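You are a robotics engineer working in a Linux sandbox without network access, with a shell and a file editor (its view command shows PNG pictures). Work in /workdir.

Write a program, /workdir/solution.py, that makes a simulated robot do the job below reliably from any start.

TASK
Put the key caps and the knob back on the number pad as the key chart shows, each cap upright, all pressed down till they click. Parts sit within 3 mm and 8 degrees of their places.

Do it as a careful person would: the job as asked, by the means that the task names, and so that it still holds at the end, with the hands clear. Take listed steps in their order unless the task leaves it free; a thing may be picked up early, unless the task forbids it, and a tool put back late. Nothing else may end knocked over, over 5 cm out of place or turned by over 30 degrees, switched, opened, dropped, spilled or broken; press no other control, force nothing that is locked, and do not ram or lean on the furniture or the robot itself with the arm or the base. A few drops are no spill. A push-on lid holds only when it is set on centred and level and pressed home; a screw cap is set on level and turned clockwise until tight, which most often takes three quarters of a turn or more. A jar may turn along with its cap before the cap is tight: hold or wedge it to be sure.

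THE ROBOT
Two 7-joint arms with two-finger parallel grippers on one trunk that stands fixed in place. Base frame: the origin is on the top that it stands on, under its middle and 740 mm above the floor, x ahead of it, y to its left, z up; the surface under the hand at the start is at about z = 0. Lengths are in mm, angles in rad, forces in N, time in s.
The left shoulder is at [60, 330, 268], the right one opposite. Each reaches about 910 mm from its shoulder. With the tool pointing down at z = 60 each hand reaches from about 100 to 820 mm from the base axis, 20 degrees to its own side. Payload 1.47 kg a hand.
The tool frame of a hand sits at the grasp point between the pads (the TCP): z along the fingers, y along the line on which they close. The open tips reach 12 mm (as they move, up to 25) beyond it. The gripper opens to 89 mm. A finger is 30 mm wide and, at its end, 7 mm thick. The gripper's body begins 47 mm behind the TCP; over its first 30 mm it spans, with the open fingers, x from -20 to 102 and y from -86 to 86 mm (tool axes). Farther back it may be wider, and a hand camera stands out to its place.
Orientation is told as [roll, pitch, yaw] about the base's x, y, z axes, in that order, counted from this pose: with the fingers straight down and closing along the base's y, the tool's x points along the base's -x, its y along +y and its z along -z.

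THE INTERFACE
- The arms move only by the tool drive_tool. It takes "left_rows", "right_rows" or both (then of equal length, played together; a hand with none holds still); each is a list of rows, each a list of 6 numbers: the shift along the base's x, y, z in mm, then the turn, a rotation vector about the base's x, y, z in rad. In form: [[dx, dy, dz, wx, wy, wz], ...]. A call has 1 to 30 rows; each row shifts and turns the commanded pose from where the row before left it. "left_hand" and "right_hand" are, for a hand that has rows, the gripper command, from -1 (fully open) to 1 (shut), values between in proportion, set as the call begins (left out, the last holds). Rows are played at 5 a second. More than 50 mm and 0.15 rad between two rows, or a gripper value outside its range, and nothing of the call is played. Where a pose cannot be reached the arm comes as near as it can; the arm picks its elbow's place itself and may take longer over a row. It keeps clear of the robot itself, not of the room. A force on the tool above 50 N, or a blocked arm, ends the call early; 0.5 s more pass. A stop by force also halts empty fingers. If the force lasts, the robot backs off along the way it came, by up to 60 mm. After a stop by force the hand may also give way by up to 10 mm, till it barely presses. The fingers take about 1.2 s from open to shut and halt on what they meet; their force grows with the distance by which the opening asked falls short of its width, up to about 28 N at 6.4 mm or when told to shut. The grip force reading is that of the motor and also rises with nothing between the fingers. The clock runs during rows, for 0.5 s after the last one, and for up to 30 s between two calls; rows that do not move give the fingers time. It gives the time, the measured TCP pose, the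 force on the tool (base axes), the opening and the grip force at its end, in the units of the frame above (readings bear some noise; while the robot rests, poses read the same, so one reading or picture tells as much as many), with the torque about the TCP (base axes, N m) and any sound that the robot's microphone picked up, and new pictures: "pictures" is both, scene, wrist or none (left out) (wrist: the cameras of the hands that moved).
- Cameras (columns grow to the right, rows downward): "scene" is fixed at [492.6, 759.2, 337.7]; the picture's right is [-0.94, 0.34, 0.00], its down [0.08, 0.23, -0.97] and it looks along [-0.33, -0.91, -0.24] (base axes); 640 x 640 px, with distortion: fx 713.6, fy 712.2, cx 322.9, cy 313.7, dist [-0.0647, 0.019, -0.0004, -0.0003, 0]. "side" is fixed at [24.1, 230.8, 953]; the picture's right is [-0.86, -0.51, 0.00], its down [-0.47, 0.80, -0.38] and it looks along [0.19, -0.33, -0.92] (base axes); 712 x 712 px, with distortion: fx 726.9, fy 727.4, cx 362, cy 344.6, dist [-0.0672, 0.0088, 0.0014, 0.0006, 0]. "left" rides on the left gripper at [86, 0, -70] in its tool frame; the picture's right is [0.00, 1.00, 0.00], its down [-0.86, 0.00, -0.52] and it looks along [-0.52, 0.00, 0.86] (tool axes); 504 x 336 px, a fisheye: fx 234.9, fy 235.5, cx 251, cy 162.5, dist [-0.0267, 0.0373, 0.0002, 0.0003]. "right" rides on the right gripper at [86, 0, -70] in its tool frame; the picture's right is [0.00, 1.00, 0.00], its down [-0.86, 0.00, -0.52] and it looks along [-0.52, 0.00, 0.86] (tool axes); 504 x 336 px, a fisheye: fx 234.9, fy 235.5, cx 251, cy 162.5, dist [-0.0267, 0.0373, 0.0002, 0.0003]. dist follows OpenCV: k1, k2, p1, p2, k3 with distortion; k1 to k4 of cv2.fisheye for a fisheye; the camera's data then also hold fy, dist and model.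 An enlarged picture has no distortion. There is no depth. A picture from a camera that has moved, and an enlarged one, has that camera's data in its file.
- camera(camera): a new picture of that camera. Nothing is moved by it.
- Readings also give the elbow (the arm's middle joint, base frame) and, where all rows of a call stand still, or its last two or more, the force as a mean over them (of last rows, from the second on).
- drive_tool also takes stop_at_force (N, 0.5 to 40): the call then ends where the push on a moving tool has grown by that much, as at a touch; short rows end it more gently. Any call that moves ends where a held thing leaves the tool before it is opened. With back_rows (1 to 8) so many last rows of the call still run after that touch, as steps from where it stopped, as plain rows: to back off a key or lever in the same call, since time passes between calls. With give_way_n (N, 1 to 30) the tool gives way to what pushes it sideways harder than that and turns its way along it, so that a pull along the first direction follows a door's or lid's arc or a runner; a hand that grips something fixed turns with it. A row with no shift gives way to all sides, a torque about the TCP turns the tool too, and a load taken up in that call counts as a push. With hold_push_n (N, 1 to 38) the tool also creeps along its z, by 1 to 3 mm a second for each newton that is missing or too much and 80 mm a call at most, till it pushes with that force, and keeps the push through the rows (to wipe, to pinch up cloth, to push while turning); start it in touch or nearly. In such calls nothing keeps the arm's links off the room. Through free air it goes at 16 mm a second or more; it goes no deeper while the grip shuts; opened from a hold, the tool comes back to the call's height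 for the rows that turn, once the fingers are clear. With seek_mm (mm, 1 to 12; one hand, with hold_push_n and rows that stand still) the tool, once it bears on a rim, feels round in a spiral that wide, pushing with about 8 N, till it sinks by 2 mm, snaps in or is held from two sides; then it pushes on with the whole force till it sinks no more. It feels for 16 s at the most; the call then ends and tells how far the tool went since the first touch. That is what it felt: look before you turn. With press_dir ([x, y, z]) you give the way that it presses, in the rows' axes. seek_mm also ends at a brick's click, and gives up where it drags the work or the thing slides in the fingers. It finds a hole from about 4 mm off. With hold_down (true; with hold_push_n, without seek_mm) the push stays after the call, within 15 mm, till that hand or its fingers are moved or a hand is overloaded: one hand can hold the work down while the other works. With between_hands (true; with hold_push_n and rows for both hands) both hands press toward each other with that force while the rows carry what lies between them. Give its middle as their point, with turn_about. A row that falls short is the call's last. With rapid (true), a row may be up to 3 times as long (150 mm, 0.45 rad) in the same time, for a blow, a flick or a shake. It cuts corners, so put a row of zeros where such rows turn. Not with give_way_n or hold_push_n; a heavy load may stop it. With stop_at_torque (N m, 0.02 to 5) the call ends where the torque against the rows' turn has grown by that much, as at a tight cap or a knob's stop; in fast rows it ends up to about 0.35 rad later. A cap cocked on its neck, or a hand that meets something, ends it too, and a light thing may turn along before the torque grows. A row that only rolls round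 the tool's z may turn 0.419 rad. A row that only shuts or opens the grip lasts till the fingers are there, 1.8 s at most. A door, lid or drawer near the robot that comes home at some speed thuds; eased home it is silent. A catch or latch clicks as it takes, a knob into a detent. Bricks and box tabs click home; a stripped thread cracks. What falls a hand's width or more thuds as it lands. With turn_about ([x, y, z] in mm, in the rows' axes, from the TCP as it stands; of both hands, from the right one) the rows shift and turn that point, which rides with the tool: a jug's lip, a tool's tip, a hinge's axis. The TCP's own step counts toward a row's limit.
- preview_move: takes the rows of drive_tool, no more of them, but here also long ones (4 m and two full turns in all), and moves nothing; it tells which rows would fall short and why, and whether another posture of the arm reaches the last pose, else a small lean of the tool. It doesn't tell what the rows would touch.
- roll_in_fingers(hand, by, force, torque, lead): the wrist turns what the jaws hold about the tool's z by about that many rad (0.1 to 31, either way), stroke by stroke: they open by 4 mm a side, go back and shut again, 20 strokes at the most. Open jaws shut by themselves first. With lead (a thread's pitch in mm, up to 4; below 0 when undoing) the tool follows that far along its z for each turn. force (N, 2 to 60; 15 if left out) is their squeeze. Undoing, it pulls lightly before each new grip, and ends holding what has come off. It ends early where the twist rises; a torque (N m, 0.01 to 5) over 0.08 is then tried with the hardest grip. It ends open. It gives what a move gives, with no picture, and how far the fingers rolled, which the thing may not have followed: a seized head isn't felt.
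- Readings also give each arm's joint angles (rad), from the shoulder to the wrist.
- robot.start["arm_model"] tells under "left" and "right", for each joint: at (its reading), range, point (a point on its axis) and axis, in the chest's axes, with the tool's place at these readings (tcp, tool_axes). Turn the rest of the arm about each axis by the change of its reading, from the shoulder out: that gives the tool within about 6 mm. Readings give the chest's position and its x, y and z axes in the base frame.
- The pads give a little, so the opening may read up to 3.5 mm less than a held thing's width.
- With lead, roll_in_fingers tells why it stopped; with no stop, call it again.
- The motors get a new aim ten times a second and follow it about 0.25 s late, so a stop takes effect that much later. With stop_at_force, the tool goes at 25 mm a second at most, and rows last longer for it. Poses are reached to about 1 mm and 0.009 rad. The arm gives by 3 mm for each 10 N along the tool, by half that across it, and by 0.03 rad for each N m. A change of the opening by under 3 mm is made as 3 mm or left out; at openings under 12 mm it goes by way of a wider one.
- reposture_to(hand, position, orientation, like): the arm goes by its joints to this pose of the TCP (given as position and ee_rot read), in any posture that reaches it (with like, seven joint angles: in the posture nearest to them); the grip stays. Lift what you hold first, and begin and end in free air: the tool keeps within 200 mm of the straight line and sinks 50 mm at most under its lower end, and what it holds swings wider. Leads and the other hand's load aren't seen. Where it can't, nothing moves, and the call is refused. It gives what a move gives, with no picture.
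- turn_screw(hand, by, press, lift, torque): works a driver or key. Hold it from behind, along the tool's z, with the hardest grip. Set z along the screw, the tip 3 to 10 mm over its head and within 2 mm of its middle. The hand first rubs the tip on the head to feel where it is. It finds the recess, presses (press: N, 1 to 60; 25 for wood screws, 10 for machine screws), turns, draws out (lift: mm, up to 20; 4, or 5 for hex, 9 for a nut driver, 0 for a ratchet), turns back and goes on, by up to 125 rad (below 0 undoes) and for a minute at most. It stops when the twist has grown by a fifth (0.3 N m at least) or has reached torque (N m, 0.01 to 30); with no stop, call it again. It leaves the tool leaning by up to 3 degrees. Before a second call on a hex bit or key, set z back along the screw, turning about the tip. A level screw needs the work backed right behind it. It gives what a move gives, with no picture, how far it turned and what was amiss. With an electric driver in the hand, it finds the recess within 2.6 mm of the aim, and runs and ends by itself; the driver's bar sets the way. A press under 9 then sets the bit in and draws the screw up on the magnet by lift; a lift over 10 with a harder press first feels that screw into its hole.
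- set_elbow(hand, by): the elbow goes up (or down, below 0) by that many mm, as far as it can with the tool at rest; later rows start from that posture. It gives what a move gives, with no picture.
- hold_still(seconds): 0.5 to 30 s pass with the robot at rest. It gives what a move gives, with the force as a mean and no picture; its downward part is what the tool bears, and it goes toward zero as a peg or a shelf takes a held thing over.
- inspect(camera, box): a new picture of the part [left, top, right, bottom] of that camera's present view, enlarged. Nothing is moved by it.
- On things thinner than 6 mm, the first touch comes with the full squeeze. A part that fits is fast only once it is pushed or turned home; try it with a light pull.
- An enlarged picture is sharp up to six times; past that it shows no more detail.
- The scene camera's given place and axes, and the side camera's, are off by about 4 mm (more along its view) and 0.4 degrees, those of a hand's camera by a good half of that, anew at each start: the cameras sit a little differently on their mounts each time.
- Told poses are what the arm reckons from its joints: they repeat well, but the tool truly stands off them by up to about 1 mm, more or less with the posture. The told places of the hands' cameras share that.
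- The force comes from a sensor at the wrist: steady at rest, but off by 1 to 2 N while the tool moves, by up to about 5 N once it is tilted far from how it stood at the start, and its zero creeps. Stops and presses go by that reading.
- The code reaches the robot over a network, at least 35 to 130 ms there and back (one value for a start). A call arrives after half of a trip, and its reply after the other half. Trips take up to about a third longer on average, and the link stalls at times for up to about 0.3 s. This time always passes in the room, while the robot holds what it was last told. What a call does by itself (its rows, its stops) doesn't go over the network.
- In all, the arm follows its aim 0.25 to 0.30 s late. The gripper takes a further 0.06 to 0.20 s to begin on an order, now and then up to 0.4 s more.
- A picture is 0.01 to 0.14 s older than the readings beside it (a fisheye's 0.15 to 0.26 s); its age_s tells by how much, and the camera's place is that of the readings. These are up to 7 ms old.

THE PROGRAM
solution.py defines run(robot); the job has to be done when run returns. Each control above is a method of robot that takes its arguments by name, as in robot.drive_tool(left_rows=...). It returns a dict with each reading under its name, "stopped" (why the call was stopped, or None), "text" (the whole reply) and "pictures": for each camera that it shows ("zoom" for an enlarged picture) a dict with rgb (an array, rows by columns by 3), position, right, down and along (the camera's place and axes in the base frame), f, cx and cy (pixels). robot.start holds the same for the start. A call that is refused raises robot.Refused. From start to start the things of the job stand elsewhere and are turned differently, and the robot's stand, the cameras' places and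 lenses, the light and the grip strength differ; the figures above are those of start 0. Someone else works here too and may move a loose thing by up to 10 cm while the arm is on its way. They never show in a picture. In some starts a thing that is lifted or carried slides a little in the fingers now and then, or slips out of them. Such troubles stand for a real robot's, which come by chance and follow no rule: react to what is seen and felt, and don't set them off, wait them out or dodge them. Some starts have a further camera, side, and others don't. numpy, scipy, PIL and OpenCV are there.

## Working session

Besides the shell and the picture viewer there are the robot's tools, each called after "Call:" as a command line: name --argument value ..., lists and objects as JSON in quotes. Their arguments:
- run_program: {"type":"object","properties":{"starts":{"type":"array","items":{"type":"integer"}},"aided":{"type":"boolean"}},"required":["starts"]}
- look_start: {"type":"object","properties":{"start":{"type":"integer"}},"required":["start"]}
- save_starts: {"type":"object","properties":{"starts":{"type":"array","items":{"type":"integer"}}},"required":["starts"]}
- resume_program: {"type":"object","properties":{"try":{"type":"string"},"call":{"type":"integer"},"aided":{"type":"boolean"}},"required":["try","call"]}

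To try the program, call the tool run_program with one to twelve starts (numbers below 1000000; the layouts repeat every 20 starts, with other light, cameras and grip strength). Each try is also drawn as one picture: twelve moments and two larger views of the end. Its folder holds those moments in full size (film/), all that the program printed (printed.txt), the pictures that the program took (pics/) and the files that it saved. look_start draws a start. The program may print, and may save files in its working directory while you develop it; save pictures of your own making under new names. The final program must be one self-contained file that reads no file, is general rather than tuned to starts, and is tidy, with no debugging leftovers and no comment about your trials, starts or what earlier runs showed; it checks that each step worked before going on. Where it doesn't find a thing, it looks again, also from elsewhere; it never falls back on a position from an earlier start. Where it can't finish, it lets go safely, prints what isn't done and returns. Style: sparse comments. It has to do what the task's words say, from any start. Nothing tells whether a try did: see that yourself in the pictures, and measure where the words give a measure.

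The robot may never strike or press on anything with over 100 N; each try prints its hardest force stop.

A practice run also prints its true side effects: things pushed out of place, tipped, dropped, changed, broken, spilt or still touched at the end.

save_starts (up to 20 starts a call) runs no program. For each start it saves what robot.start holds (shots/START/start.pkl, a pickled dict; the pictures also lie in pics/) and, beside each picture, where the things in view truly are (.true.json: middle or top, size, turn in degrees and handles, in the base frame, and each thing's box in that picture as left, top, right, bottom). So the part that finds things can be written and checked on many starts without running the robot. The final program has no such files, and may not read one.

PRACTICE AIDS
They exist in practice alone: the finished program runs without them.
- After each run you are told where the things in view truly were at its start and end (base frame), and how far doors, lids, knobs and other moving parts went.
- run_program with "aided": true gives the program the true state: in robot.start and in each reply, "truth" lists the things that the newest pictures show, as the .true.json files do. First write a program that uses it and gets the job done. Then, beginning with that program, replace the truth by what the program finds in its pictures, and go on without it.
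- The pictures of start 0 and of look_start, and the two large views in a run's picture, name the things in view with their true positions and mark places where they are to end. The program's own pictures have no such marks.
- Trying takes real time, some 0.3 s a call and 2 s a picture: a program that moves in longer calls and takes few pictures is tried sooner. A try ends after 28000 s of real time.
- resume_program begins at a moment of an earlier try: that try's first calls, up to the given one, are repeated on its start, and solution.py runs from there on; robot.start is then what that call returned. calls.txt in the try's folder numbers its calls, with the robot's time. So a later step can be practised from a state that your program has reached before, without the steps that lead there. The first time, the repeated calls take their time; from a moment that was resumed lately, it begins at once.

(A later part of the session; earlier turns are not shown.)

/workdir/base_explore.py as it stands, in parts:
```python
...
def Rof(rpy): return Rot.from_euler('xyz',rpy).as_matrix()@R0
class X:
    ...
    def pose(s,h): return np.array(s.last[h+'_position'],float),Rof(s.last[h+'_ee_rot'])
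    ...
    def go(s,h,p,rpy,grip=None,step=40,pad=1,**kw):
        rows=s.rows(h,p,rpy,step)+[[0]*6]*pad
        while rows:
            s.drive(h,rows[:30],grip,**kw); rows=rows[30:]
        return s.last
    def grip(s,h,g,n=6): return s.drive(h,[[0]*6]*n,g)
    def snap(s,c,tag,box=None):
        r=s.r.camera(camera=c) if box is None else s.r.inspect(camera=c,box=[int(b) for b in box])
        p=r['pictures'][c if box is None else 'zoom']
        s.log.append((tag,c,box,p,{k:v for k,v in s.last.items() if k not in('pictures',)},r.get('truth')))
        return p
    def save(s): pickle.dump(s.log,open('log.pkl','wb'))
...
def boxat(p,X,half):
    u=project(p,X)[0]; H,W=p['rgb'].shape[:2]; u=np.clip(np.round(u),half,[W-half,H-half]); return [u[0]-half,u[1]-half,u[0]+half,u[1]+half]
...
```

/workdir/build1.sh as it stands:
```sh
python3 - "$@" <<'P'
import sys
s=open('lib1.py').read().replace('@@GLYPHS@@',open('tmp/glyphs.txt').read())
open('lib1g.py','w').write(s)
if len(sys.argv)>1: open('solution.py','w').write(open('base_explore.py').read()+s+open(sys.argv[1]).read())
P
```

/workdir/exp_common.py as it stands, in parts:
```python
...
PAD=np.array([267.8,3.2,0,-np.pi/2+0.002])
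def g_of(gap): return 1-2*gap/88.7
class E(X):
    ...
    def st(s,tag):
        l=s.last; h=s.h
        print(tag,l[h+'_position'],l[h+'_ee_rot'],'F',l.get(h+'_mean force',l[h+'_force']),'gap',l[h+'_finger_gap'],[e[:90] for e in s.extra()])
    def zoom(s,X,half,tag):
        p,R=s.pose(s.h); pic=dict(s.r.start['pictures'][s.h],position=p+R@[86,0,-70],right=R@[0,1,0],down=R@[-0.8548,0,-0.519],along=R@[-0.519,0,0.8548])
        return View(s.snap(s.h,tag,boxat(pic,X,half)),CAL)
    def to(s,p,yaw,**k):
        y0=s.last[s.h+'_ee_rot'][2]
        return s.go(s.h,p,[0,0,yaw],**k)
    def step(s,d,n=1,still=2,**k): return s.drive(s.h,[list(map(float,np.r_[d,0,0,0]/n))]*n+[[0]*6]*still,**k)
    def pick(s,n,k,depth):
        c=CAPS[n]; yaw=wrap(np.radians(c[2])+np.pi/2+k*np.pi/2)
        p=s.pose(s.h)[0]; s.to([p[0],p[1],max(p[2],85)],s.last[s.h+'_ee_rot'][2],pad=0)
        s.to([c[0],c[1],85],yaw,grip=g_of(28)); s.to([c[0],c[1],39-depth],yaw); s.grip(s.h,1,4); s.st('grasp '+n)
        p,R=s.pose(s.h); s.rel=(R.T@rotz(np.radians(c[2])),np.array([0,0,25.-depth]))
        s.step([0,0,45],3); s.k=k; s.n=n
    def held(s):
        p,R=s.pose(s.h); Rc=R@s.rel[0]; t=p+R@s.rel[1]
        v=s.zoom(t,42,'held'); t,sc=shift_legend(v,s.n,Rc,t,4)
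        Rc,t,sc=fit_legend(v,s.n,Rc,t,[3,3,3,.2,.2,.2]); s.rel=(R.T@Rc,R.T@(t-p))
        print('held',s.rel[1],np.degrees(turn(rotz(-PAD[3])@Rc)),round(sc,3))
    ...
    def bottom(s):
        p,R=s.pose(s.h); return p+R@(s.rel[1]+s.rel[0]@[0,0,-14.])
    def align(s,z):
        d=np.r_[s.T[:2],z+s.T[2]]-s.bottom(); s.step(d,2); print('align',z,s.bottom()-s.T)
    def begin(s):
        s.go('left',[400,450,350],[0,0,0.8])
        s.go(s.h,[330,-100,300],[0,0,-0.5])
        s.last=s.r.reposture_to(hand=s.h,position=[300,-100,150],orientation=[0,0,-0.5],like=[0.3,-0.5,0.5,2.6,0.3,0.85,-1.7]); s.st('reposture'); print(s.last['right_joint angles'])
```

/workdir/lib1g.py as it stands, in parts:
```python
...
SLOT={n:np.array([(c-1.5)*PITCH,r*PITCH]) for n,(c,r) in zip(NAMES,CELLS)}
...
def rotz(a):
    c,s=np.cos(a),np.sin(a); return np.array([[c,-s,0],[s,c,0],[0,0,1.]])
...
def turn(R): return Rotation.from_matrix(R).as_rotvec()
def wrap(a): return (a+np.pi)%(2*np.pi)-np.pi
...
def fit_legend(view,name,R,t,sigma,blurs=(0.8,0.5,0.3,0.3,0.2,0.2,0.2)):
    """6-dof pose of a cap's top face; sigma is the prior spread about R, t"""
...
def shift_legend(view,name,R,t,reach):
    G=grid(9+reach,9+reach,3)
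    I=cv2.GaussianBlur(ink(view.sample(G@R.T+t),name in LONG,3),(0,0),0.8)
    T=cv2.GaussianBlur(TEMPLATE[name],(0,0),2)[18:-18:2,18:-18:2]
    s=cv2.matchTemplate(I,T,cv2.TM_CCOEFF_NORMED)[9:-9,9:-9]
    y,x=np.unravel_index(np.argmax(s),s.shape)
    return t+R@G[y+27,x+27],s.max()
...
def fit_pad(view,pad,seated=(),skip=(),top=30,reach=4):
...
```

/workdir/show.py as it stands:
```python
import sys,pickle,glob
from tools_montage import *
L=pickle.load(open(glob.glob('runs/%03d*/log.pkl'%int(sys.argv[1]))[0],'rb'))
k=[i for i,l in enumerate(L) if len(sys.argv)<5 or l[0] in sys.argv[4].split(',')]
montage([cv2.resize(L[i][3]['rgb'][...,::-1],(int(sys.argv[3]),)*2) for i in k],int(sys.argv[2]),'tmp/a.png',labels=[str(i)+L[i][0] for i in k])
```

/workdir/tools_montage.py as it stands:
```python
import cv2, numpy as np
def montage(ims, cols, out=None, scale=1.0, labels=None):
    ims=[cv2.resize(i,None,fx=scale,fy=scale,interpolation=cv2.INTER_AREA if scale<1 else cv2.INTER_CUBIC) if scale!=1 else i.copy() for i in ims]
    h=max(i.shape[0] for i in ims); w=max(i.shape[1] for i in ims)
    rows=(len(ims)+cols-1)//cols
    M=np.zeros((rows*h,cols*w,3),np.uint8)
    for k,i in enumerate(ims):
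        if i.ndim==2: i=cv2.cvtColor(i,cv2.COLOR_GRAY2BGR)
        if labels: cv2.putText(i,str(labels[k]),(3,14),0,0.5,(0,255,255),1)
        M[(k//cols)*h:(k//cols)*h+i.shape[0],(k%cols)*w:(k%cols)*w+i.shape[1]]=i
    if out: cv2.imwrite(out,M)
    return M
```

View /workdir/tmp/a.png

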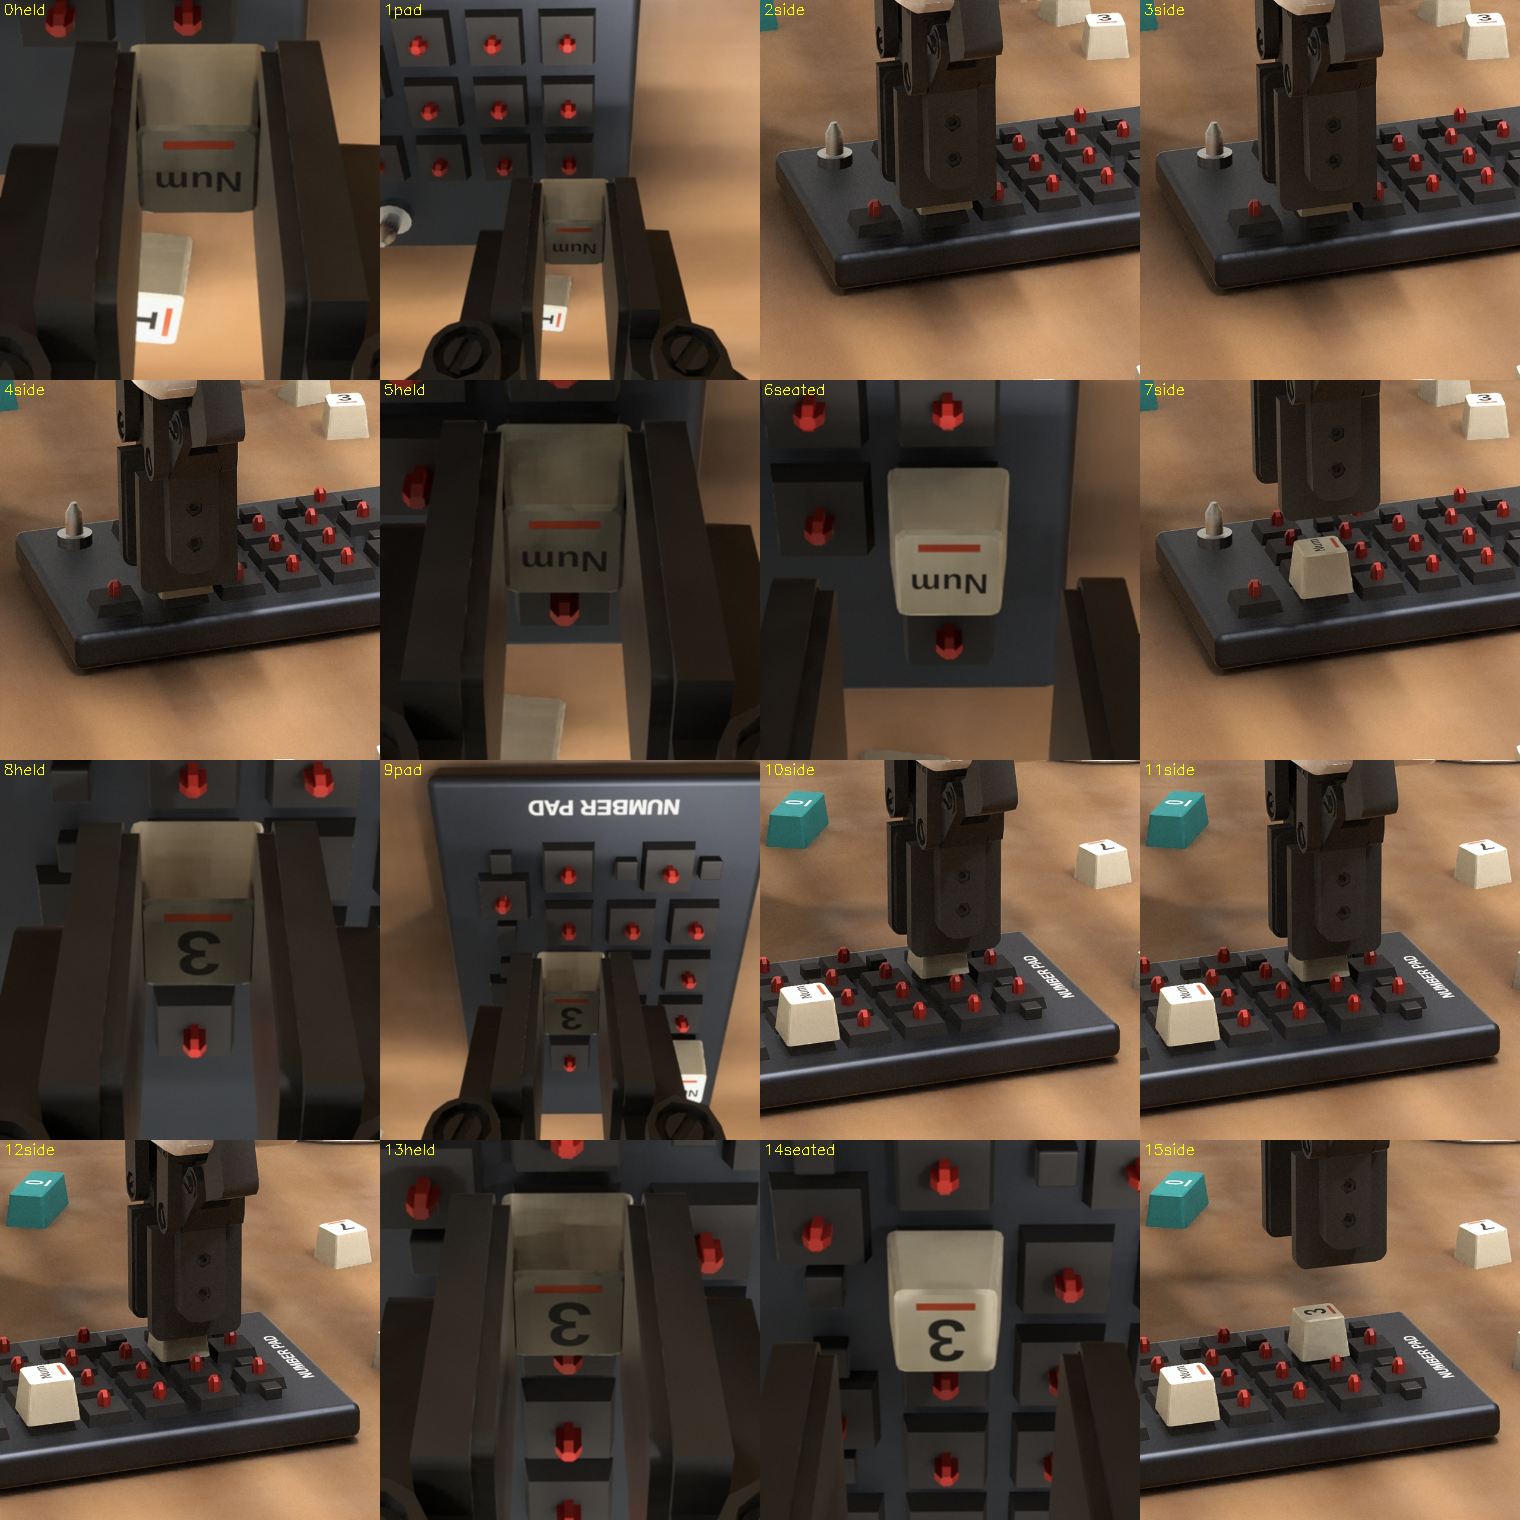

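```bash
cd /workdir && cat > exp2.py <<'E'
def press(x,T,tilt=0.15,fmax=32):
    h=x.h; yaw=x.last[h+'_ee_rot'][2]
    R=Rof([0,tilt,yaw]); tip=np.array([-12.5,0,24.3]); 
    if (R@tip)[2]>(R@(tip*[-1,1,1]))[2]: tip=tip*[-1,1,1]
    p=T-R@tip
    x.go(h,p+[0,0,5],[0,tilt,yaw],grip=1,pad=2); x.st('over')
    for i in range(16):
        x.step([0,0,-2. if i<2 else -1.]); P,Rr=x.pose(h); x.st('%.1f'%(P+Rr@tip)[2])
        if 'snap' in x.last['text'] or x.last[h+'_force'][2]>fmax: break
    x.snap('scene','side',boxat(x.r.start['pictures']['scene'],T,54))
    p=x.pose(h)[0]; x.go(h,np.r_[x.T[:2],85],[0,0,yaw],grip=g_of(28))
def meas(x,n,z):
    v=x.zoom(x.T+[0,0,z],42,'seated'); t,sc=shift_legend(v,n,rotz(PAD[3]),x.T+[0,0,z],4)
    R,t,sc=fit_legend(v,n,rotz(PAD[3]),t,[3,3,3,.2,.2,.2]); print('legend',t-x.T0,np.degrees(turn(rotz(-x.pad[3])@R)),sc)
def run(robot):
    x=E(robot); x.begin(); s=robot.start['pictures']['scene']; used=[]
    for n,slot,k,depth,off in [('Num','Num',0,2.8,(0,0)),('-','/',0,2.8,(1,0)),('3','7',0,2.8,(0,-1.5)),('9','8',-1,2.8,(2,0)),('+','+',0,2.8,(0,0)),('0','0',-1,2.8,(0,1))]:
        print('=====',n)
        x.pick(n,k,depth)
        yaw=wrap(PAD[3]+np.pi/2+k*np.pi/2); T=PAD[:3]+rotz(PAD[3])@np.r_[SLOT[slot],0]
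        x.to([T[0],T[1],53+x.rel[1][2]],yaw,pad=2); x.held()
        v=x.zoom(T+[0,0,25],80,'pad'); pad,r=fit_pad(v,PAD,(),used); print('pad',pad,len(r))
        x.pad=pad; x.T=pad[:3]+rotz(pad[3])@np.r_[SLOT[slot]+off,0]; x.T0=pad[:3]+rotz(pad[3])@np.r_[SLOT[slot],0]
        x.align(30); x.align(24)
        for i in range(5):
            x.step([0,0,-1.0]); x.st('%s'%(x.bottom()-x.T0))
            if x.last['right_force'][2]>2.5 or (x.bottom()-x.T)[2]<20.2: break
        x.snap('scene','side',boxat(s,x.T+[0,0,25],54))
        x.grip(x.h,g_of(22),4); x.st('open'); x.step([0,0,12],2)
        meas(x,n,33.3)
        press(x,x.T0+[0,0,33.3]); meas(x,n,32.2); used.append(slot)
        x.save()
    print('===== knob')
    x.pick('knob',-1,8)
    T=pad[:3]+rotz(pad[3])@np.r_[SLOT['knob'],0]; x.T=T
    x.to([T[0],T[1],75],0,pad=2); p,R=x.pose(x.h); x.zoom(p+R@[0,0,15],42,'held')
    v=x.zoom(T+[0,0,25],80,'pad'); pad,r=fit_pad(v,PAD,(),used); print('pad',pad,len(r))
    x.to([T[0],T[1],52],0,pad=2)
    for i in range(26):
        x.step([0,0,-1.0]); x.st('k')
        if i in (3,8): x.snap('scene','side',boxat(s,x.T+[0,0,25],54))
        if 'snap' in x.last['text'] or x.last['right_force'][2]>30: break
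    x.snap('scene','side',boxat(s,x.T+[0,0,25],54))
    x.step([0,0,x.last['right_force'][2]*0.3]); x.grip(x.h,g_of(24),4); x.step([0,0,25],2)
    x.zoom(T+[0,0,30],42,'seated'); x.snap('scene','side',boxat(s,x.T+[0,0,25],54))
    x.save()
E
cat exp_common.py exp2.py > tmp/e.py; sh build1.sh tmp/e.py
```

```text
(no output)
```

Call:
run_program --starts '[0]'

```text
start 0: the program ran to its end; ended at 279 s after 241 calls; force stops 0; side effects: none; picture: runs/009_start0/film.png
truly, at the start (base frame, mm): number pad middle [274.0, 2.0, 15.0], turned -90.0 degrees; volume knob middle [426.0, -72.0, 9.0], turned 124.0 degrees; key cap middle [373.0, -105.0, 7.0], turned -57.0 degrees; key cap middle [212.0, -107.0, 7.0], turned -91.0 degrees; key cap middle [313.0, 157.0, 7.0], turned 164.0 degrees; key cap middle [367.0, 191.0, 7.0], turned -114.0 degrees; key cap middle [358.0, -172.0, 7.0], turned -174.0 degrees; key cap middle [142.0, -123.0, 7.0], turned 11.0 degrees; key cap middle [275.0, 159.0, 7.0], turned 172.0 degrees; key cap middle [164.0, -8.0, 7.0], turned -62.0 degrees; long key cap middle [419.0, -154.0, 7.0], turned -93.0 degrees; key cap middle [76.0, 69.0, 7.0], turned 100.0 degrees; key cap middle [194.0, -188.0, 7.0], turned 11.0 degrees; key cap middle [241.0, 233.0, 7.0], turned -177.0 degrees; key cap middle [382.0, 22.0, 7.0], turned 172.0 degrees; key cap middle [109.0, 12.0, 7.0], turned -156.0 degrees
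truly, at the end (base frame, mm): number pad middle [275.0, 2.0, 15.0], turned -89.0 degrees; volume knob middle [329.0, -26.0, 27.0], turned 122.0 degrees; key cap middle [373.0, -105.0, 7.0], turned -57.0 degrees; key cap middle [306.0, 31.0, 26.0], turned -92.0 degrees; key cap middle [313.0, 157.0, 7.0], turned 164.0 degrees; key cap middle [367.0, 191.0, 7.0], turned -114.0 degrees; key cap middle [306.0, 12.0, 25.0], turned -90.0 degrees; key cap middle [142.0, -123.0, 7.0], turned 11.0 degrees; key cap middle [275.0, 159.0, 7.0], turned 172.0 degrees; key cap middle [287.0, 4.0, 26.0], turned -89.0 degrees; long key cap middle [278.0, -26.0, 25.0], turned -90.0 degrees; key cap middle [76.0, 69.0, 7.0], turned 100.0 degrees; key cap middle [194.0, -188.0, 7.0], turned 11.0 degrees; key cap middle [241.0, 233.0, 7.0], turned -177.0 degrees; key cap middle [382.0, 22.0, 7.0], turned 172.0 degrees; key cap middle [109.0, 12.0, 7.0], turned -156.0 degrees
nd [-1.02  0.25 33.16] [-0.65  0.38 -0.45] 0.99063885
===== 0
grasp 0 [242.9, -218.0, 35.8] [0.003, 0.0, -2.119] F [-0.19, -0.46, 0.36] gap 14.8 []
held [-0.23  0.58 21.42] [-0.35  0.51 -0.88] 0.99
pad [268.04   3.23  -0.12  -1.57] 4
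align 30 [-0.89 -0.5  29.5 ]
align 24 [ 0.11  0.1  24.5 ]
[ 1.11 -0.19 23.3 ] [230.2, 22.1, 58.6] [-0.002, 0.002, -1.566] F [-0.27, -0.26, 0.27] gap 14.8 []
[ 1.31 -0.29 22.5 ] [230.4, 22.0, 57.8] [-0.002, 0.002, -1.566] F [0.0, -0.16, 0.37] gap 14.8 []
[ 1.21 -0.19 21.6 ] [230.3, 22.1, 56.9] [-0.002, 0.002, -1.566] F [-0.77, -0.21, 1.15] gap 14.8 []
[ 0.68  0.01 20.7 ] [229.8, 22.3, 56.0] [-0.003, 0.002, -1.566] F [-1.79, -0.1, 1.5] gap 14.8 []
[ 0.41  0.11 19.9 ] [229.6, 22.4, 55.2] [-0.005, 0.002, -1.566] F [-3.54, -0.17, 2.59] gap 14.8 []
open [230.7, 21.9, 55.0] [-0.005, 0.002, -1.566] F [-0.91, -0.13, 0.63] gap 21.6 []
legend [ 0.47  0.14 33.38] [ 0.21  0.24 -0.26] 0.99239326
over [229.5, 30.7, 63.8] [0.007, 0.152, -1.569] F [-0.1, -0.27, 0.55] gap 0.0 []
35.8 [229.3, 30.8, 61.7] [0.007, 0.152, -1.569] F [-0.09, -0.33, 0.59] gap 0.0 []
34.6 [229.3, 30.9, 60.5] [0.007, 0.152, -1.569] F [0.08, -0.34, 0.37] gap 0.0 []
33.3 [229.4, 30.8, 59.2] [0.007, 0.152, -1.569] F [-0.09, -0.3, 0.57] gap 0.0 []
33.1 [229.4, 31.1, 59.0] [0.007, 0.15, -1.569] F [-0.59, -0.73, 3.01] gap 0.0 []
33.0 [229.4, 31.5, 58.9] [0.007, 0.149, -1.569] F [-1.55, -2.18, 6.18] gap 0.0 []
32.9 [229.4, 31.5, 58.8] [0.007, 0.149, -1.569] F [-1.7, -2.27, 8.65] gap 0.0 []
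31.8 [229.3, 31.5, 57.7] [0.007, 0.149, -1.569] F [-1.93, -2.79, 9.84] gap 0.0 ['heard: snap']
legend [ 0.4   0.41 32.53] [-0.33 -0.93 -0.22] 0.99786556
===== knob
grasp knob [425.3, -70.8, 31.4] [0.0, -0.003, 0.0] F [-0.02, -0.32, 0.41] gap 15.7 []
pad [267.66   4.32  -0.06  -1.56] 3
k [329.0, -25.6, 51.7] [0.0, 0.0, 0.004] F [0.18, -0.58, 0.52] gap 15.7 []
k [329.2, -25.5, 50.6] [0.0, 0.0, 0.004] F [-0.57, -1.09, 2.68] gap 15.7 []
k [329.2, -25.5, 50.4] [-0.002, 0.0, 0.004] F [-1.66, -2.17, 6.45] gap 15.7 []
k [329.2, -25.4, 50.4] [-0.002, 0.0, 0.004] F [-1.7, -2.27, 6.69] gap 15.7 []
k [329.2, -25.4, 50.3] [-0.002, 0.0, 0.004] F [-2.59, -3.37, 9.69] gap 15.7 []
k [329.2, -25.4, 50.2] [-0.003, 0.0, 0.003] F [-3.38, -4.37, 12.44] gap 15.7 []
k [329.2, -25.2, 49.8] [-0.003, 0.0, 0.003] F [-4.14, -5.22, 14.87] gap 15.7 []
k [329.2, -25.2, 49.7] [-0.003, 0.0, 0.003] F [-5.27, -6.66, 18.84] gap 15.7 []
k [328.8, -25.4, 48.7] [-0.003, 0.0, 0.005] F [-5.86, -7.02, 19.36] gap 15.7 ['heard: snap']
```

```bash
cd /workdir && cut -c1-150 runs/009_start0/printed.txt | sed -n 1,110p; python3 show.py 9 6 300 side,seated
```

```text
reposture [299.8, -100.5, 149.3] [-0.003, 0.0, -0.503] F [0.1, -0.1, 0.0] gap 88.7 []
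[0.503, -0.37, 0.26, 2.637, 0.12, 0.869, -1.97]
===== Num
grasp Num [211.9, -104.3, 35.9] [-0.005, -0.002, -0.026] F [-0.01, -0.5, 0.03] gap 14.4 []
held [ 0.2   1.45 21.62] [-0.86 -0.08 -0.57] 0.968
pad [267.     3.08  -0.44  -1.57] 9
align 30 [ 0.25 -0.27 30.12]
align 24 [ 0.05  0.13 23.62]
[ 0.05 -0.07 22.72] [305.9, 30.4, 57.9] [0.0, 0.003, 0.0] F [-0.12, -0.16, 0.15] gap 14.4 []
[-0.05 -0.17 21.72] [305.8, 30.3, 56.9] [0.0, 0.003, 0.0] F [-0.27, -0.04, 0.17] gap 14.4 []
[-0.25  0.2  20.63] [305.6, 30.6, 55.8] [0.002, 0.003, 0.0] F [-0.61, -0.12, 0.75] gap 14.4 []
[-0.05  0.13 19.82] [305.8, 30.6, 55.0] [0.0, 0.003, 0.0] F [-0.6, -0.06, 1.08] gap 14.4 []
open [305.8, 30.6, 55.0] [0.0, 0.003, 0.0] F [-0.11, -0.09, 0.38] gap 22.3 []
legend [ 0.21 -0.01 33.61] [-0.07 -0.12 -0.25] 0.9839508
over [296.2, 32.2, 63.1] [0.007, 0.148, 0.0] F [-0.13, 0.03, 0.02] gap 0.0 []
35.9 [296.5, 32.3, 61.8] [0.007, 0.148, 0.0] F [0.13, -0.23, 0.11] gap 0.0 []
33.5 [296.3, 32.6, 59.4] [0.007, 0.148, 0.0] F [0.13, -0.28, -0.04] gap 0.0 []
32.9 [296.7, 32.4, 58.8] [0.007, 0.148, 0.0] F [0.14, -0.31, 1.07] gap 0.0 []
32.8 [296.8, 32.5, 58.7] [0.007, 0.148, 0.0] F [-0.07, -0.44, 2.67] gap 0.0 []
32.6 [297.1, 32.5, 58.5] [0.005, 0.147, 0.0] F [-0.41, -0.24, 4.75] gap 0.0 []
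32.5 [297.4, 32.8, 58.4] [0.002, 0.145, 0.0] F [-0.36, -0.17, 5.66] gap 0.0 []
32.3 [297.3, 33.3, 58.1] [0.002, 0.143, 0.0] F [-0.56, -1.21, 7.96] gap 0.0 []
32.2 [297.6, 33.3, 58.1] [0.002, 0.145, 0.0] F [-1.58, -1.78, 9.1] gap 0.0 []
32.0 [297.8, 33.4, 57.9] [0.0, 0.145, 0.0] F [-2.58, -2.64, 11.46] gap 0.0 []
32.0 [297.4, 33.6, 57.8] [0.0, 0.143, 0.0] F [-2.6, -3.81, 13.62] gap 0.0 []
31.9 [297.6, 33.3, 57.7] [0.002, 0.141, 0.002] F [-3.3, -3.14, 15.4] gap 0.0 []
31.9 [297.6, 33.5, 57.7] [0.0, 0.143, 0.0] F [-5.07, -5.3, 18.85] gap 0.0 []
31.8 [297.6, 33.6, 57.6] [-0.002, 0.141, 0.0] F [-5.91, -6.46, 21.33] gap 0.0 []
31.7 [297.5, 33.4, 57.5] [0.002, 0.141, 0.002] F [-5.87, -5.88, 22.72] gap 0.0 []
31.7 [297.4, 33.6, 57.5] [-0.002, 0.141, 0.0] F [-7.37, -8.09, 26.18] gap 0.0 []
31.7 [297.4, 33.5, 57.5] [0.0, 0.139, 0.0] F [-7.4, -7.76, 27.65] gap 0.0 []
legend [ 0.16  0.55 32.31] [-0.01  0.01 -0.06] 0.99055505
===== -
grasp - [356.6, -169.3, 36.3] [0.003, 0.001, -1.465] F [-0.06, -0.07, 0.29] gap 14.8 []
held [-1.99  1.47 22.24] [ 0.15 -0.83 -0.49] 0.971
pad [267.26   3.29  -0.24  -1.57] 10
align 30 [ 0.28 -0.12 29.91]
align 24 [-0.42  0.14 23.9 ]
[-0.72 -0.56 23.1 ] [302.8, 11.2, 59.1] [-0.005, -0.005, 0.003] F [0.07, 0.01, 0.2] gap 14.4 []
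[-0.62 -0.86 21.8 ] [302.9, 10.9, 57.8] [-0.005, -0.005, 0.003] F [0.15, 0.0, 0.2] gap 14.4 []
[-0.52 -0.32 21.11] [303.0, 11.4, 57.1] [-0.004, -0.005, 0.003] F [0.31, 0.48, 0.34] gap 14.4 []
[-0.06 -0.15 20.61] [303.5, 11.5, 56.6] [-0.002, -0.004, 0.004] F [-1.53, 1.0, 1.89] gap 14.4 []
[-0.06 -0.08 20.6 ] [303.5, 11.6, 56.6] [-0.003, -0.004, 0.004] F [-1.59, 0.24, 3.14] gap 14.4 []
open [303.8, 10.5, 55.1] [-0.003, -0.004, 0.004] F [-1.37, -1.19, 3.27] gap 22.3 []
legend [-0.12  0.07 33.39] [-0.37 -0.14 -0.15] 0.9915841
over [296.9, 13.2, 64.3] [0.005, 0.154, 0.005] F [-0.23, -0.21, 0.4] gap 0.0 []
36.4 [296.8, 13.2, 62.3] [0.005, 0.154, 0.005] F [-0.01, -0.4, 0.26] gap 0.0 []
34.0 [296.5, 12.8, 59.9] [0.004, 0.154, 0.005] F [-0.07, -0.12, 0.33] gap 0.0 []
33.0 [296.9, 12.9, 58.9] [0.005, 0.154, 0.005] F [0.03, -0.06, 0.81] gap 0.0 []
32.8 [297.0, 13.0, 58.7] [0.005, 0.152, 0.005] F [-0.06, -0.27, 2.75] gap 0.0 []
32.6 [297.3, 13.4, 58.5] [0.005, 0.152, 0.005] F [-0.44, -0.67, 5.09] gap 0.0 []
32.6 [297.4, 13.2, 58.5] [0.007, 0.152, 0.005] F [-0.49, -0.02, 5.14] gap 0.0 []
32.2 [297.6, 13.4, 58.1] [0.007, 0.148, 0.005] F [-0.08, -0.64, 6.33] gap 0.0 []
32.0 [297.6, 13.6, 57.9] [0.007, 0.148, 0.003] F [-0.6, -1.6, 8.77] gap 0.0 []
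31.9 [298.0, 13.6, 57.8] [0.005, 0.148, 0.005] F [-2.29, -2.54, 11.82] gap 0.0 []
31.8 [297.8, 13.7, 57.7] [0.005, 0.147, 0.003] F [-2.63, -3.81, 14.29] gap 0.0 []
31.8 [297.7, 13.8, 57.7] [0.004, 0.147, 0.003] F [-3.22, -4.76, 16.51] gap 0.0 []
31.7 [297.9, 13.7, 57.6] [0.004, 0.147, 0.003] F [-4.72, -5.51, 19.24] gap 0.0 []
31.7 [297.7, 13.8, 57.6] [0.003, 0.145, 0.004] F [-5.08, -6.7, 21.9] gap 0.0 []
31.7 [297.7, 13.9, 57.6] [0.003, 0.145, 0.002] F [-5.1, -6.52, 21.85] gap 0.0 []
31.5 [297.7, 13.8, 57.4] [0.003, 0.145, 0.002] F [-5.99, -6.91, 24.07] gap 0.0 []
31.3 [296.7, 13.5, 57.2] [0.002, 0.147, 0.002] F [-8.06, -8.96, 27.44] gap 0.0 ['heard: snap']
legend [-0.93  0.57 32.85] [-0.18  0.2   0.1 ] 0.9964977
===== 3
grasp 3 [191.2, -140.8, 36.3] [-0.004, 0.002, -1.756] F [-0.01, -0.36, 0.27] gap 14.4 []
held [-1.29  1.42 21.95] [-0.63  0.19 -0.72] 0.981
pad [267.28   3.25  -0.21  -1.57] 11
align 30 [ 0.09 -0.7  30.05]
align 24 [-0.51  0.8  24.35]
[-2.11  0.8  23.15] [283.3, 31.4, 58.9] [0.0, 0.004, 0.005] F [-0.02, -0.24, 0.26] gap 14.4 []
[-1.91  0.7  22.05] [283.5, 31.3, 57.8] [0.0, 0.004, 0.005] F [-0.01, -0.17, 0.35] gap 14.4 []
[-1.63  0.9  21.65] [283.7, 31.5, 57.4] [0.0, 0.002, 0.005] F [0.42, -0.17, 1.69] gap 14.4 []
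[-1.43  0.7  21.15] [283.9, 31.3, 56.9] [0.0, 0.002, 0.005] F [0.81, -0.76, 2.38] gap 14.4 []
[-1.26  0.6  20.86] [284.0, 31.2, 56.6] [0.0, 0.0, 0.005] F [-0.43, -1.65, 5.17] gap 14.4 []
open [284.0, 31.0, 56.8] [0.0, 0.002, 0.005] F [-0.16, -0.19, 0.82] gap 22.3 []
legend [-0.87  0.18 33.92] [-0.63  0.03 -2.36] 0.9934322
over [277.4, 32.9, 64.3] [0.005, 0.149, 0.003] F [-0.18, -0.34, 0.28] gap 0.0 []
35.9 [278.1, 32.3, 61.8] [0.005, 0.149, 0.003] F [0.06, -0.17, 0.45] gap 0.0 []
33.9 [278.0, 32.4, 59.8] [0.005, 0.149, 0.003] F [0.03, -0.27, 0.48] gap 0.0 []
33.2 [278.0, 32.6, 59.1] [0.005, 0.149, 0.003] F [-0.11, -0.3, 0.84] gap 0.0 []
33.0 [278.2, 32.7, 58.9] [0.005, 0.149, 0.003] F [-0.21, -0.51, 2.61] gap 0.0 []
32.8 [278.2, 32.5, 58.7] [0.007, 0.146, 0.004] F [-0.23, 0.11, 4.64] gap 0.0 []
32.1 [278.4, 33.0, 57.9] [0.007, 0.144, 0.002] F [0.22, -1.06, 6.35] gap 0.0 []
32.0 [279.0, 32.8, 57.8] [0.007, 0.143, 0.002] F [-0.07, -0.69, 6.94] gap 0.0 []
31.9 [278.9, 32.9, 57.7] [0.007, 0.143, 0.002] F [-0.68, -1.77, 9.44] gap 0.0 []
31.8 [278.9, 32.9, 57.6] [0.005, 0.142, 0.002] F [-1.38, -2.69, 11.9] gap 0.0 []
31.7 [278.9, 33.0, 57.5] [0.005, 0.142, 0.002] F [-2.1, -3.65, 14.43] gap 0.0 []
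31.7 [278.9, 33.0, 57.5] [0.005, 0.142, 0.003] F [-2.91, -4.67, 17.01] gap 0.0 []
31.6 [278.8, 33.1, 57.4] [0.005, 0.14, 0.003] F [-3.61, -5.71, 19.54] gap 0.0 []
31.5 [278.8, 32.8, 57.3] [0.007, 0.138, 0.004] F [-3.52, -5.2, 20.97] gap 0.0 []
31.5 [278.8, 33.1, 57.3] [0.004, 0.138, 0.003] F [-4.94, -7.21, 24.12] gap 0.0 []
31.5 [278.8, 33.2, 57.3] [0.005, 0.138, 0.003] F [-5.0, -7.32, 24.5] gap 0.0 []
31.1 [278.2, 32.8, 56.9] [0.004, 0.138, 0.003] F [-6.05, -8.16, 27.31] gap 0.0 ['heard: snap']
legend [-0.6   0.54 32.5 ] [-0.45  0.09 -2.21] 0.9952121
===== 9
grasp 9 [164.0, -7.4, 36.1] [-0.004, -0.004, -1.091] F [-0.13, -0.4, 0.55] gap 14.4 []
held [ 1.99  0.3  21.03] [ 0.37  1.34 -0.27] 0.983
pad [267.61   3.42  -0.52  -1.57] 9
align 30 [-0.22  0.26 31.  ]
align 24 [ 0.35  0.33 24.3 ]
[ 0.49 -1.47 24.3 ] [286.9, 9.2, 58.8] [-0.002, 0.005, -1.573] F [-0.86, -1.36, 6.11] gap 14.4 []
open [286.8, 9.0, 58.8] [-0.002, 0.004, -1.574] F [0.06, -0.45, 0.73] gap 22.3 []
legend [ 0.34  1.67 33.3 ] [ 0.    0.   -0.17] 0.0
over [286.6, 21.8, 63.6] [0.0, 0.145, -1.572] F [0.07, -0.25, 0.36] gap 0.0 []
35.6 [286.5, 22.0, 61.5] [0.0, 0.145, -1.572] F [0.04, -0.52, 0.43] gap 0.0 []
33.4 [286.5, 21.6, 59.3] [0.0, 0.145, -1.572] F [-0.14, -0.48, 0.47] gap 0.0 []
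32.5 [286.7, 21.7, 58.4] [0.0, 0.145, -1.572] F [0.11, -0.39, 0.53] gap 0.0 []
31.5 [286.6, 21.8, 57.4] [0.0, 0.145, -1.572] F [-0.06, -0.33, 0.57] gap 0.0 []
30.6 [286.6, 21.8, 56.5] [0.0, 0.145, -1.572] F [-0.25, -0.09, 0.68] gap 0.0 []
30.3 [286.7, 22.1, 56.2] [0.002, 0.145, -1.572] F [-0.31, 0.21, 2.14] gap 0.0 []
```

View /workdir/tmp/a.png

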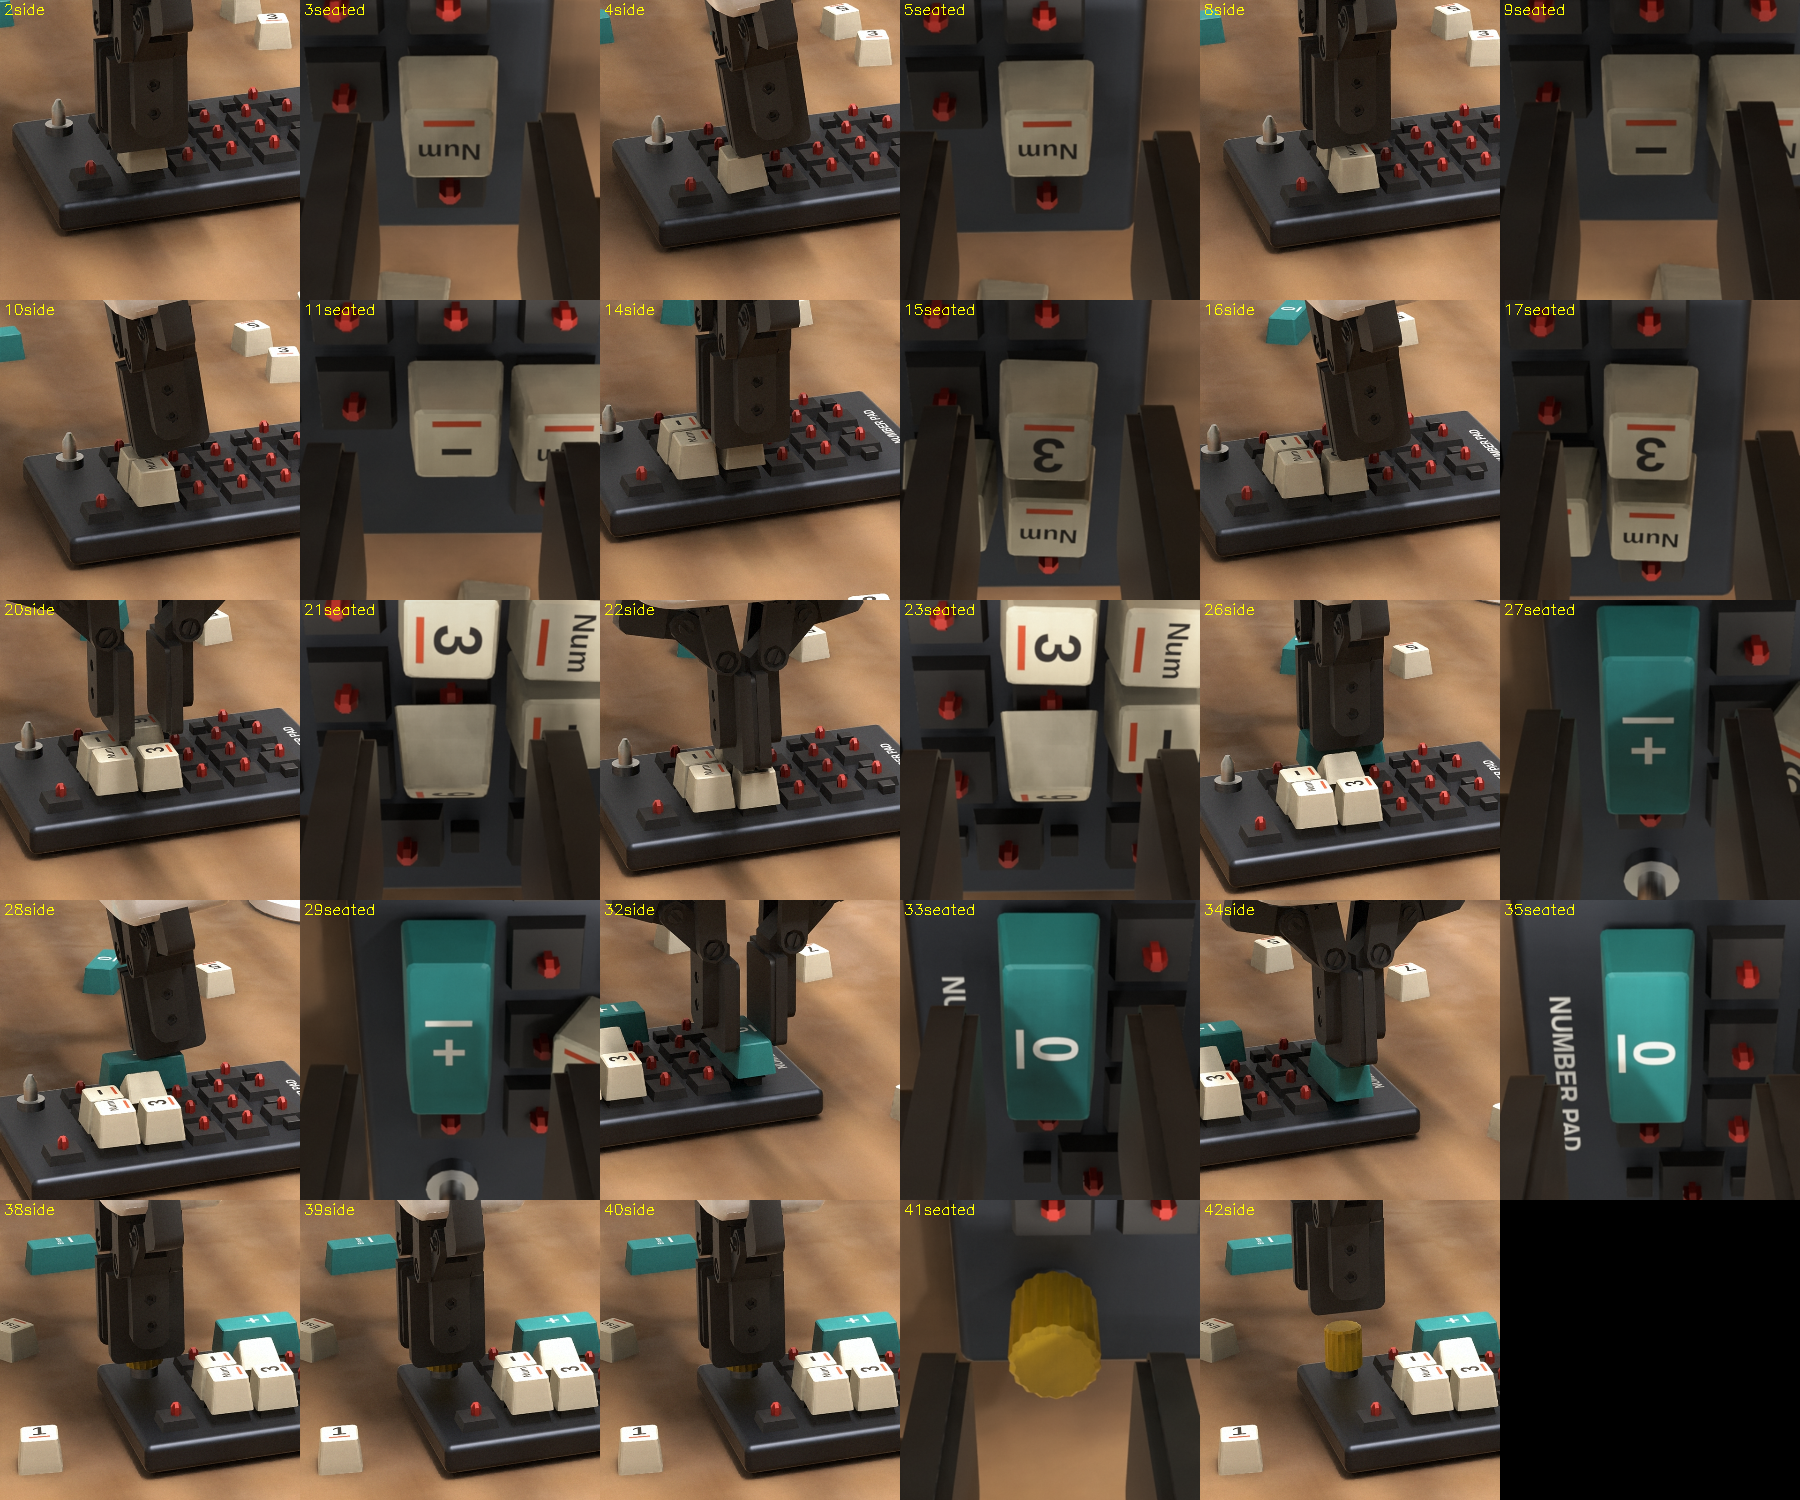

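```bash
cd /workdir && python3 - <<'E'
import pickle,cv2
from tools_montage import *
L=pickle.load(open('runs/009_start0/log.pkl','rb'))
k=[4,10,16,18,19,20,28,34]
montage([L[i][3]['rgb'][...,::-1].copy() for i in k],4,'tmp/a.png',labels=[str(i)+L[i][0] for i in k],scale=0.9)
E
cut -c1-150 runs/009_start0/printed.txt | sed -n 110,150p
```

```text
30.3 [286.7, 22.1, 56.2] [0.002, 0.145, -1.572] F [-0.31, 0.21, 2.14] gap 0.0 []
30.2 [286.7, 22.2, 56.1] [0.002, 0.145, -1.572] F [-0.44, 0.14, 3.42] gap 0.0 []
29.9 [287.0, 22.2, 55.8] [0.002, 0.145, -1.572] F [-0.83, -0.41, 5.55] gap 0.0 []
29.8 [287.1, 22.3, 55.7] [0.002, 0.145, -1.572] F [-1.76, -1.94, 8.6] gap 0.0 []
29.9 [287.2, 22.4, 55.7] [0.001, 0.143, -1.572] F [-2.41, -2.91, 11.1] gap 0.0 []
29.7 [287.3, 22.4, 55.6] [0.002, 0.147, -1.573] F [-2.65, -2.38, 12.67] gap 0.0 []
29.7 [287.3, 22.4, 55.6] [0.002, 0.145, -1.571] F [-3.37, -3.18, 15.13] gap 0.0 []
29.6 [287.4, 22.4, 55.5] [0.002, 0.145, -1.571] F [-4.04, -4.09, 17.59] gap 0.0 []
29.6 [287.4, 22.4, 55.5] [0.003, 0.145, -1.571] F [-4.68, -5.07, 20.06] gap 0.0 []
29.5 [287.5, 22.5, 55.4] [0.003, 0.145, -1.571] F [-5.3, -6.04, 22.53] gap 0.0 []
29.4 [287.6, 22.8, 55.3] [0.003, 0.145, -1.571] F [-6.02, -7.04, 25.13] gap 0.0 []
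legend [-0.94  2.27 35.65] [-2.43 -2.71  2.41] 0.36490196
===== +
grasp + [418.6, -153.2, 35.5] [0.0, 0.0, -0.042] F [-0.15, -0.38, 0.41] gap 14.8 []
held [-0.15  1.24 21.51] [-0.58 -0.39 -0.75] 0.99
pad [267.56   3.81   0.23  -1.56] 8
align 30 [ 0.25  0.57 30.16]
align 24 [-0.05 -0.13 24.06]
[-0.05 -0.13 22.96] [277.4, -26.1, 58.7] [-0.004, 0.005, -0.004] F [0.01, -0.45, 0.49] gap 14.8 []
[ 0.05 -0.13 22.06] [277.5, -26.1, 57.8] [-0.004, 0.005, -0.004] F [-0.22, -0.39, 0.44] gap 14.8 []
[-0.05 -0.43 20.96] [277.4, -26.4, 56.7] [-0.004, 0.005, -0.004] F [-0.19, -0.49, 0.43] gap 14.8 []
[-0.05 -0.13 19.86] [277.4, -26.1, 55.6] [-0.004, 0.005, -0.004] F [-0.07, -0.41, 0.27] gap 14.8 []
open [277.4, -26.1, 55.6] [-0.004, 0.005, -0.004] F [-0.03, -0.42, 0.33] gap 21.6 []
legend [-0.52  0.07 33.27] [-0.31 -0.42 -1.15] 0.9972062
over [269.2, -25.0, 64.7] [0.0, 0.147, -0.003] F [-0.12, -0.22, 0.33] gap 0.0 []
36.8 [269.2, -25.1, 62.7] [0.0, 0.147, -0.003] F [0.09, -0.25, 0.57] gap 0.0 []
34.7 [268.8, -25.2, 60.6] [0.0, 0.147, -0.003] F [-0.06, -0.3, 0.38] gap 0.0 []
33.8 [269.1, -25.2, 59.7] [0.0, 0.147, -0.003] F [0.04, -0.25, 0.43] gap 0.0 []
33.2 [269.1, -25.1, 59.1] [0.0, 0.147, -0.003] F [-0.02, -0.3, 1.23] gap 0.0 []
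33.1 [269.3, -25.0, 59.0] [0.0, 0.145, -0.003] F [-0.15, -0.51, 2.78] gap 0.0 []
32.6 [269.9, -24.5, 58.5] [0.0, 0.145, -0.003] F [-0.26, -0.93, 4.73] gap 0.0 []
32.8 [269.5, -24.6, 58.6] [0.002, 0.143, -0.004] F [-0.04, -0.76, 5.22] gap 0.0 []
32.5 [269.6, -24.4, 58.3] [0.002, 0.141, -0.004] F [-0.3, -1.19, 7.16] gap 0.0 []
31.7 [269.1, -24.7, 57.5] [0.0, 0.143, -0.004] F [-1.16, -2.17, 9.12] gap 0.0 ['heard: snap']
legend [-1.02  0.25 33.16] [-0.65  0.38 -0.45] 0.99063885
===== 0
grasp 0 [242.9, -218.0, 35.8] [0.003, 0.0, -2.119] F [-0.19, -0.46, 0.36] gap 14.8 []
held [-0.23  0.58 21.42] [-0.35  0.51 -0.88] 0.99
pad [268.04   3.23  -0.12  -1.57] 4
align 30 [-0.89 -0.5  29.5 ]
align 24 [ 0.11  0.1  24.5 ]
```

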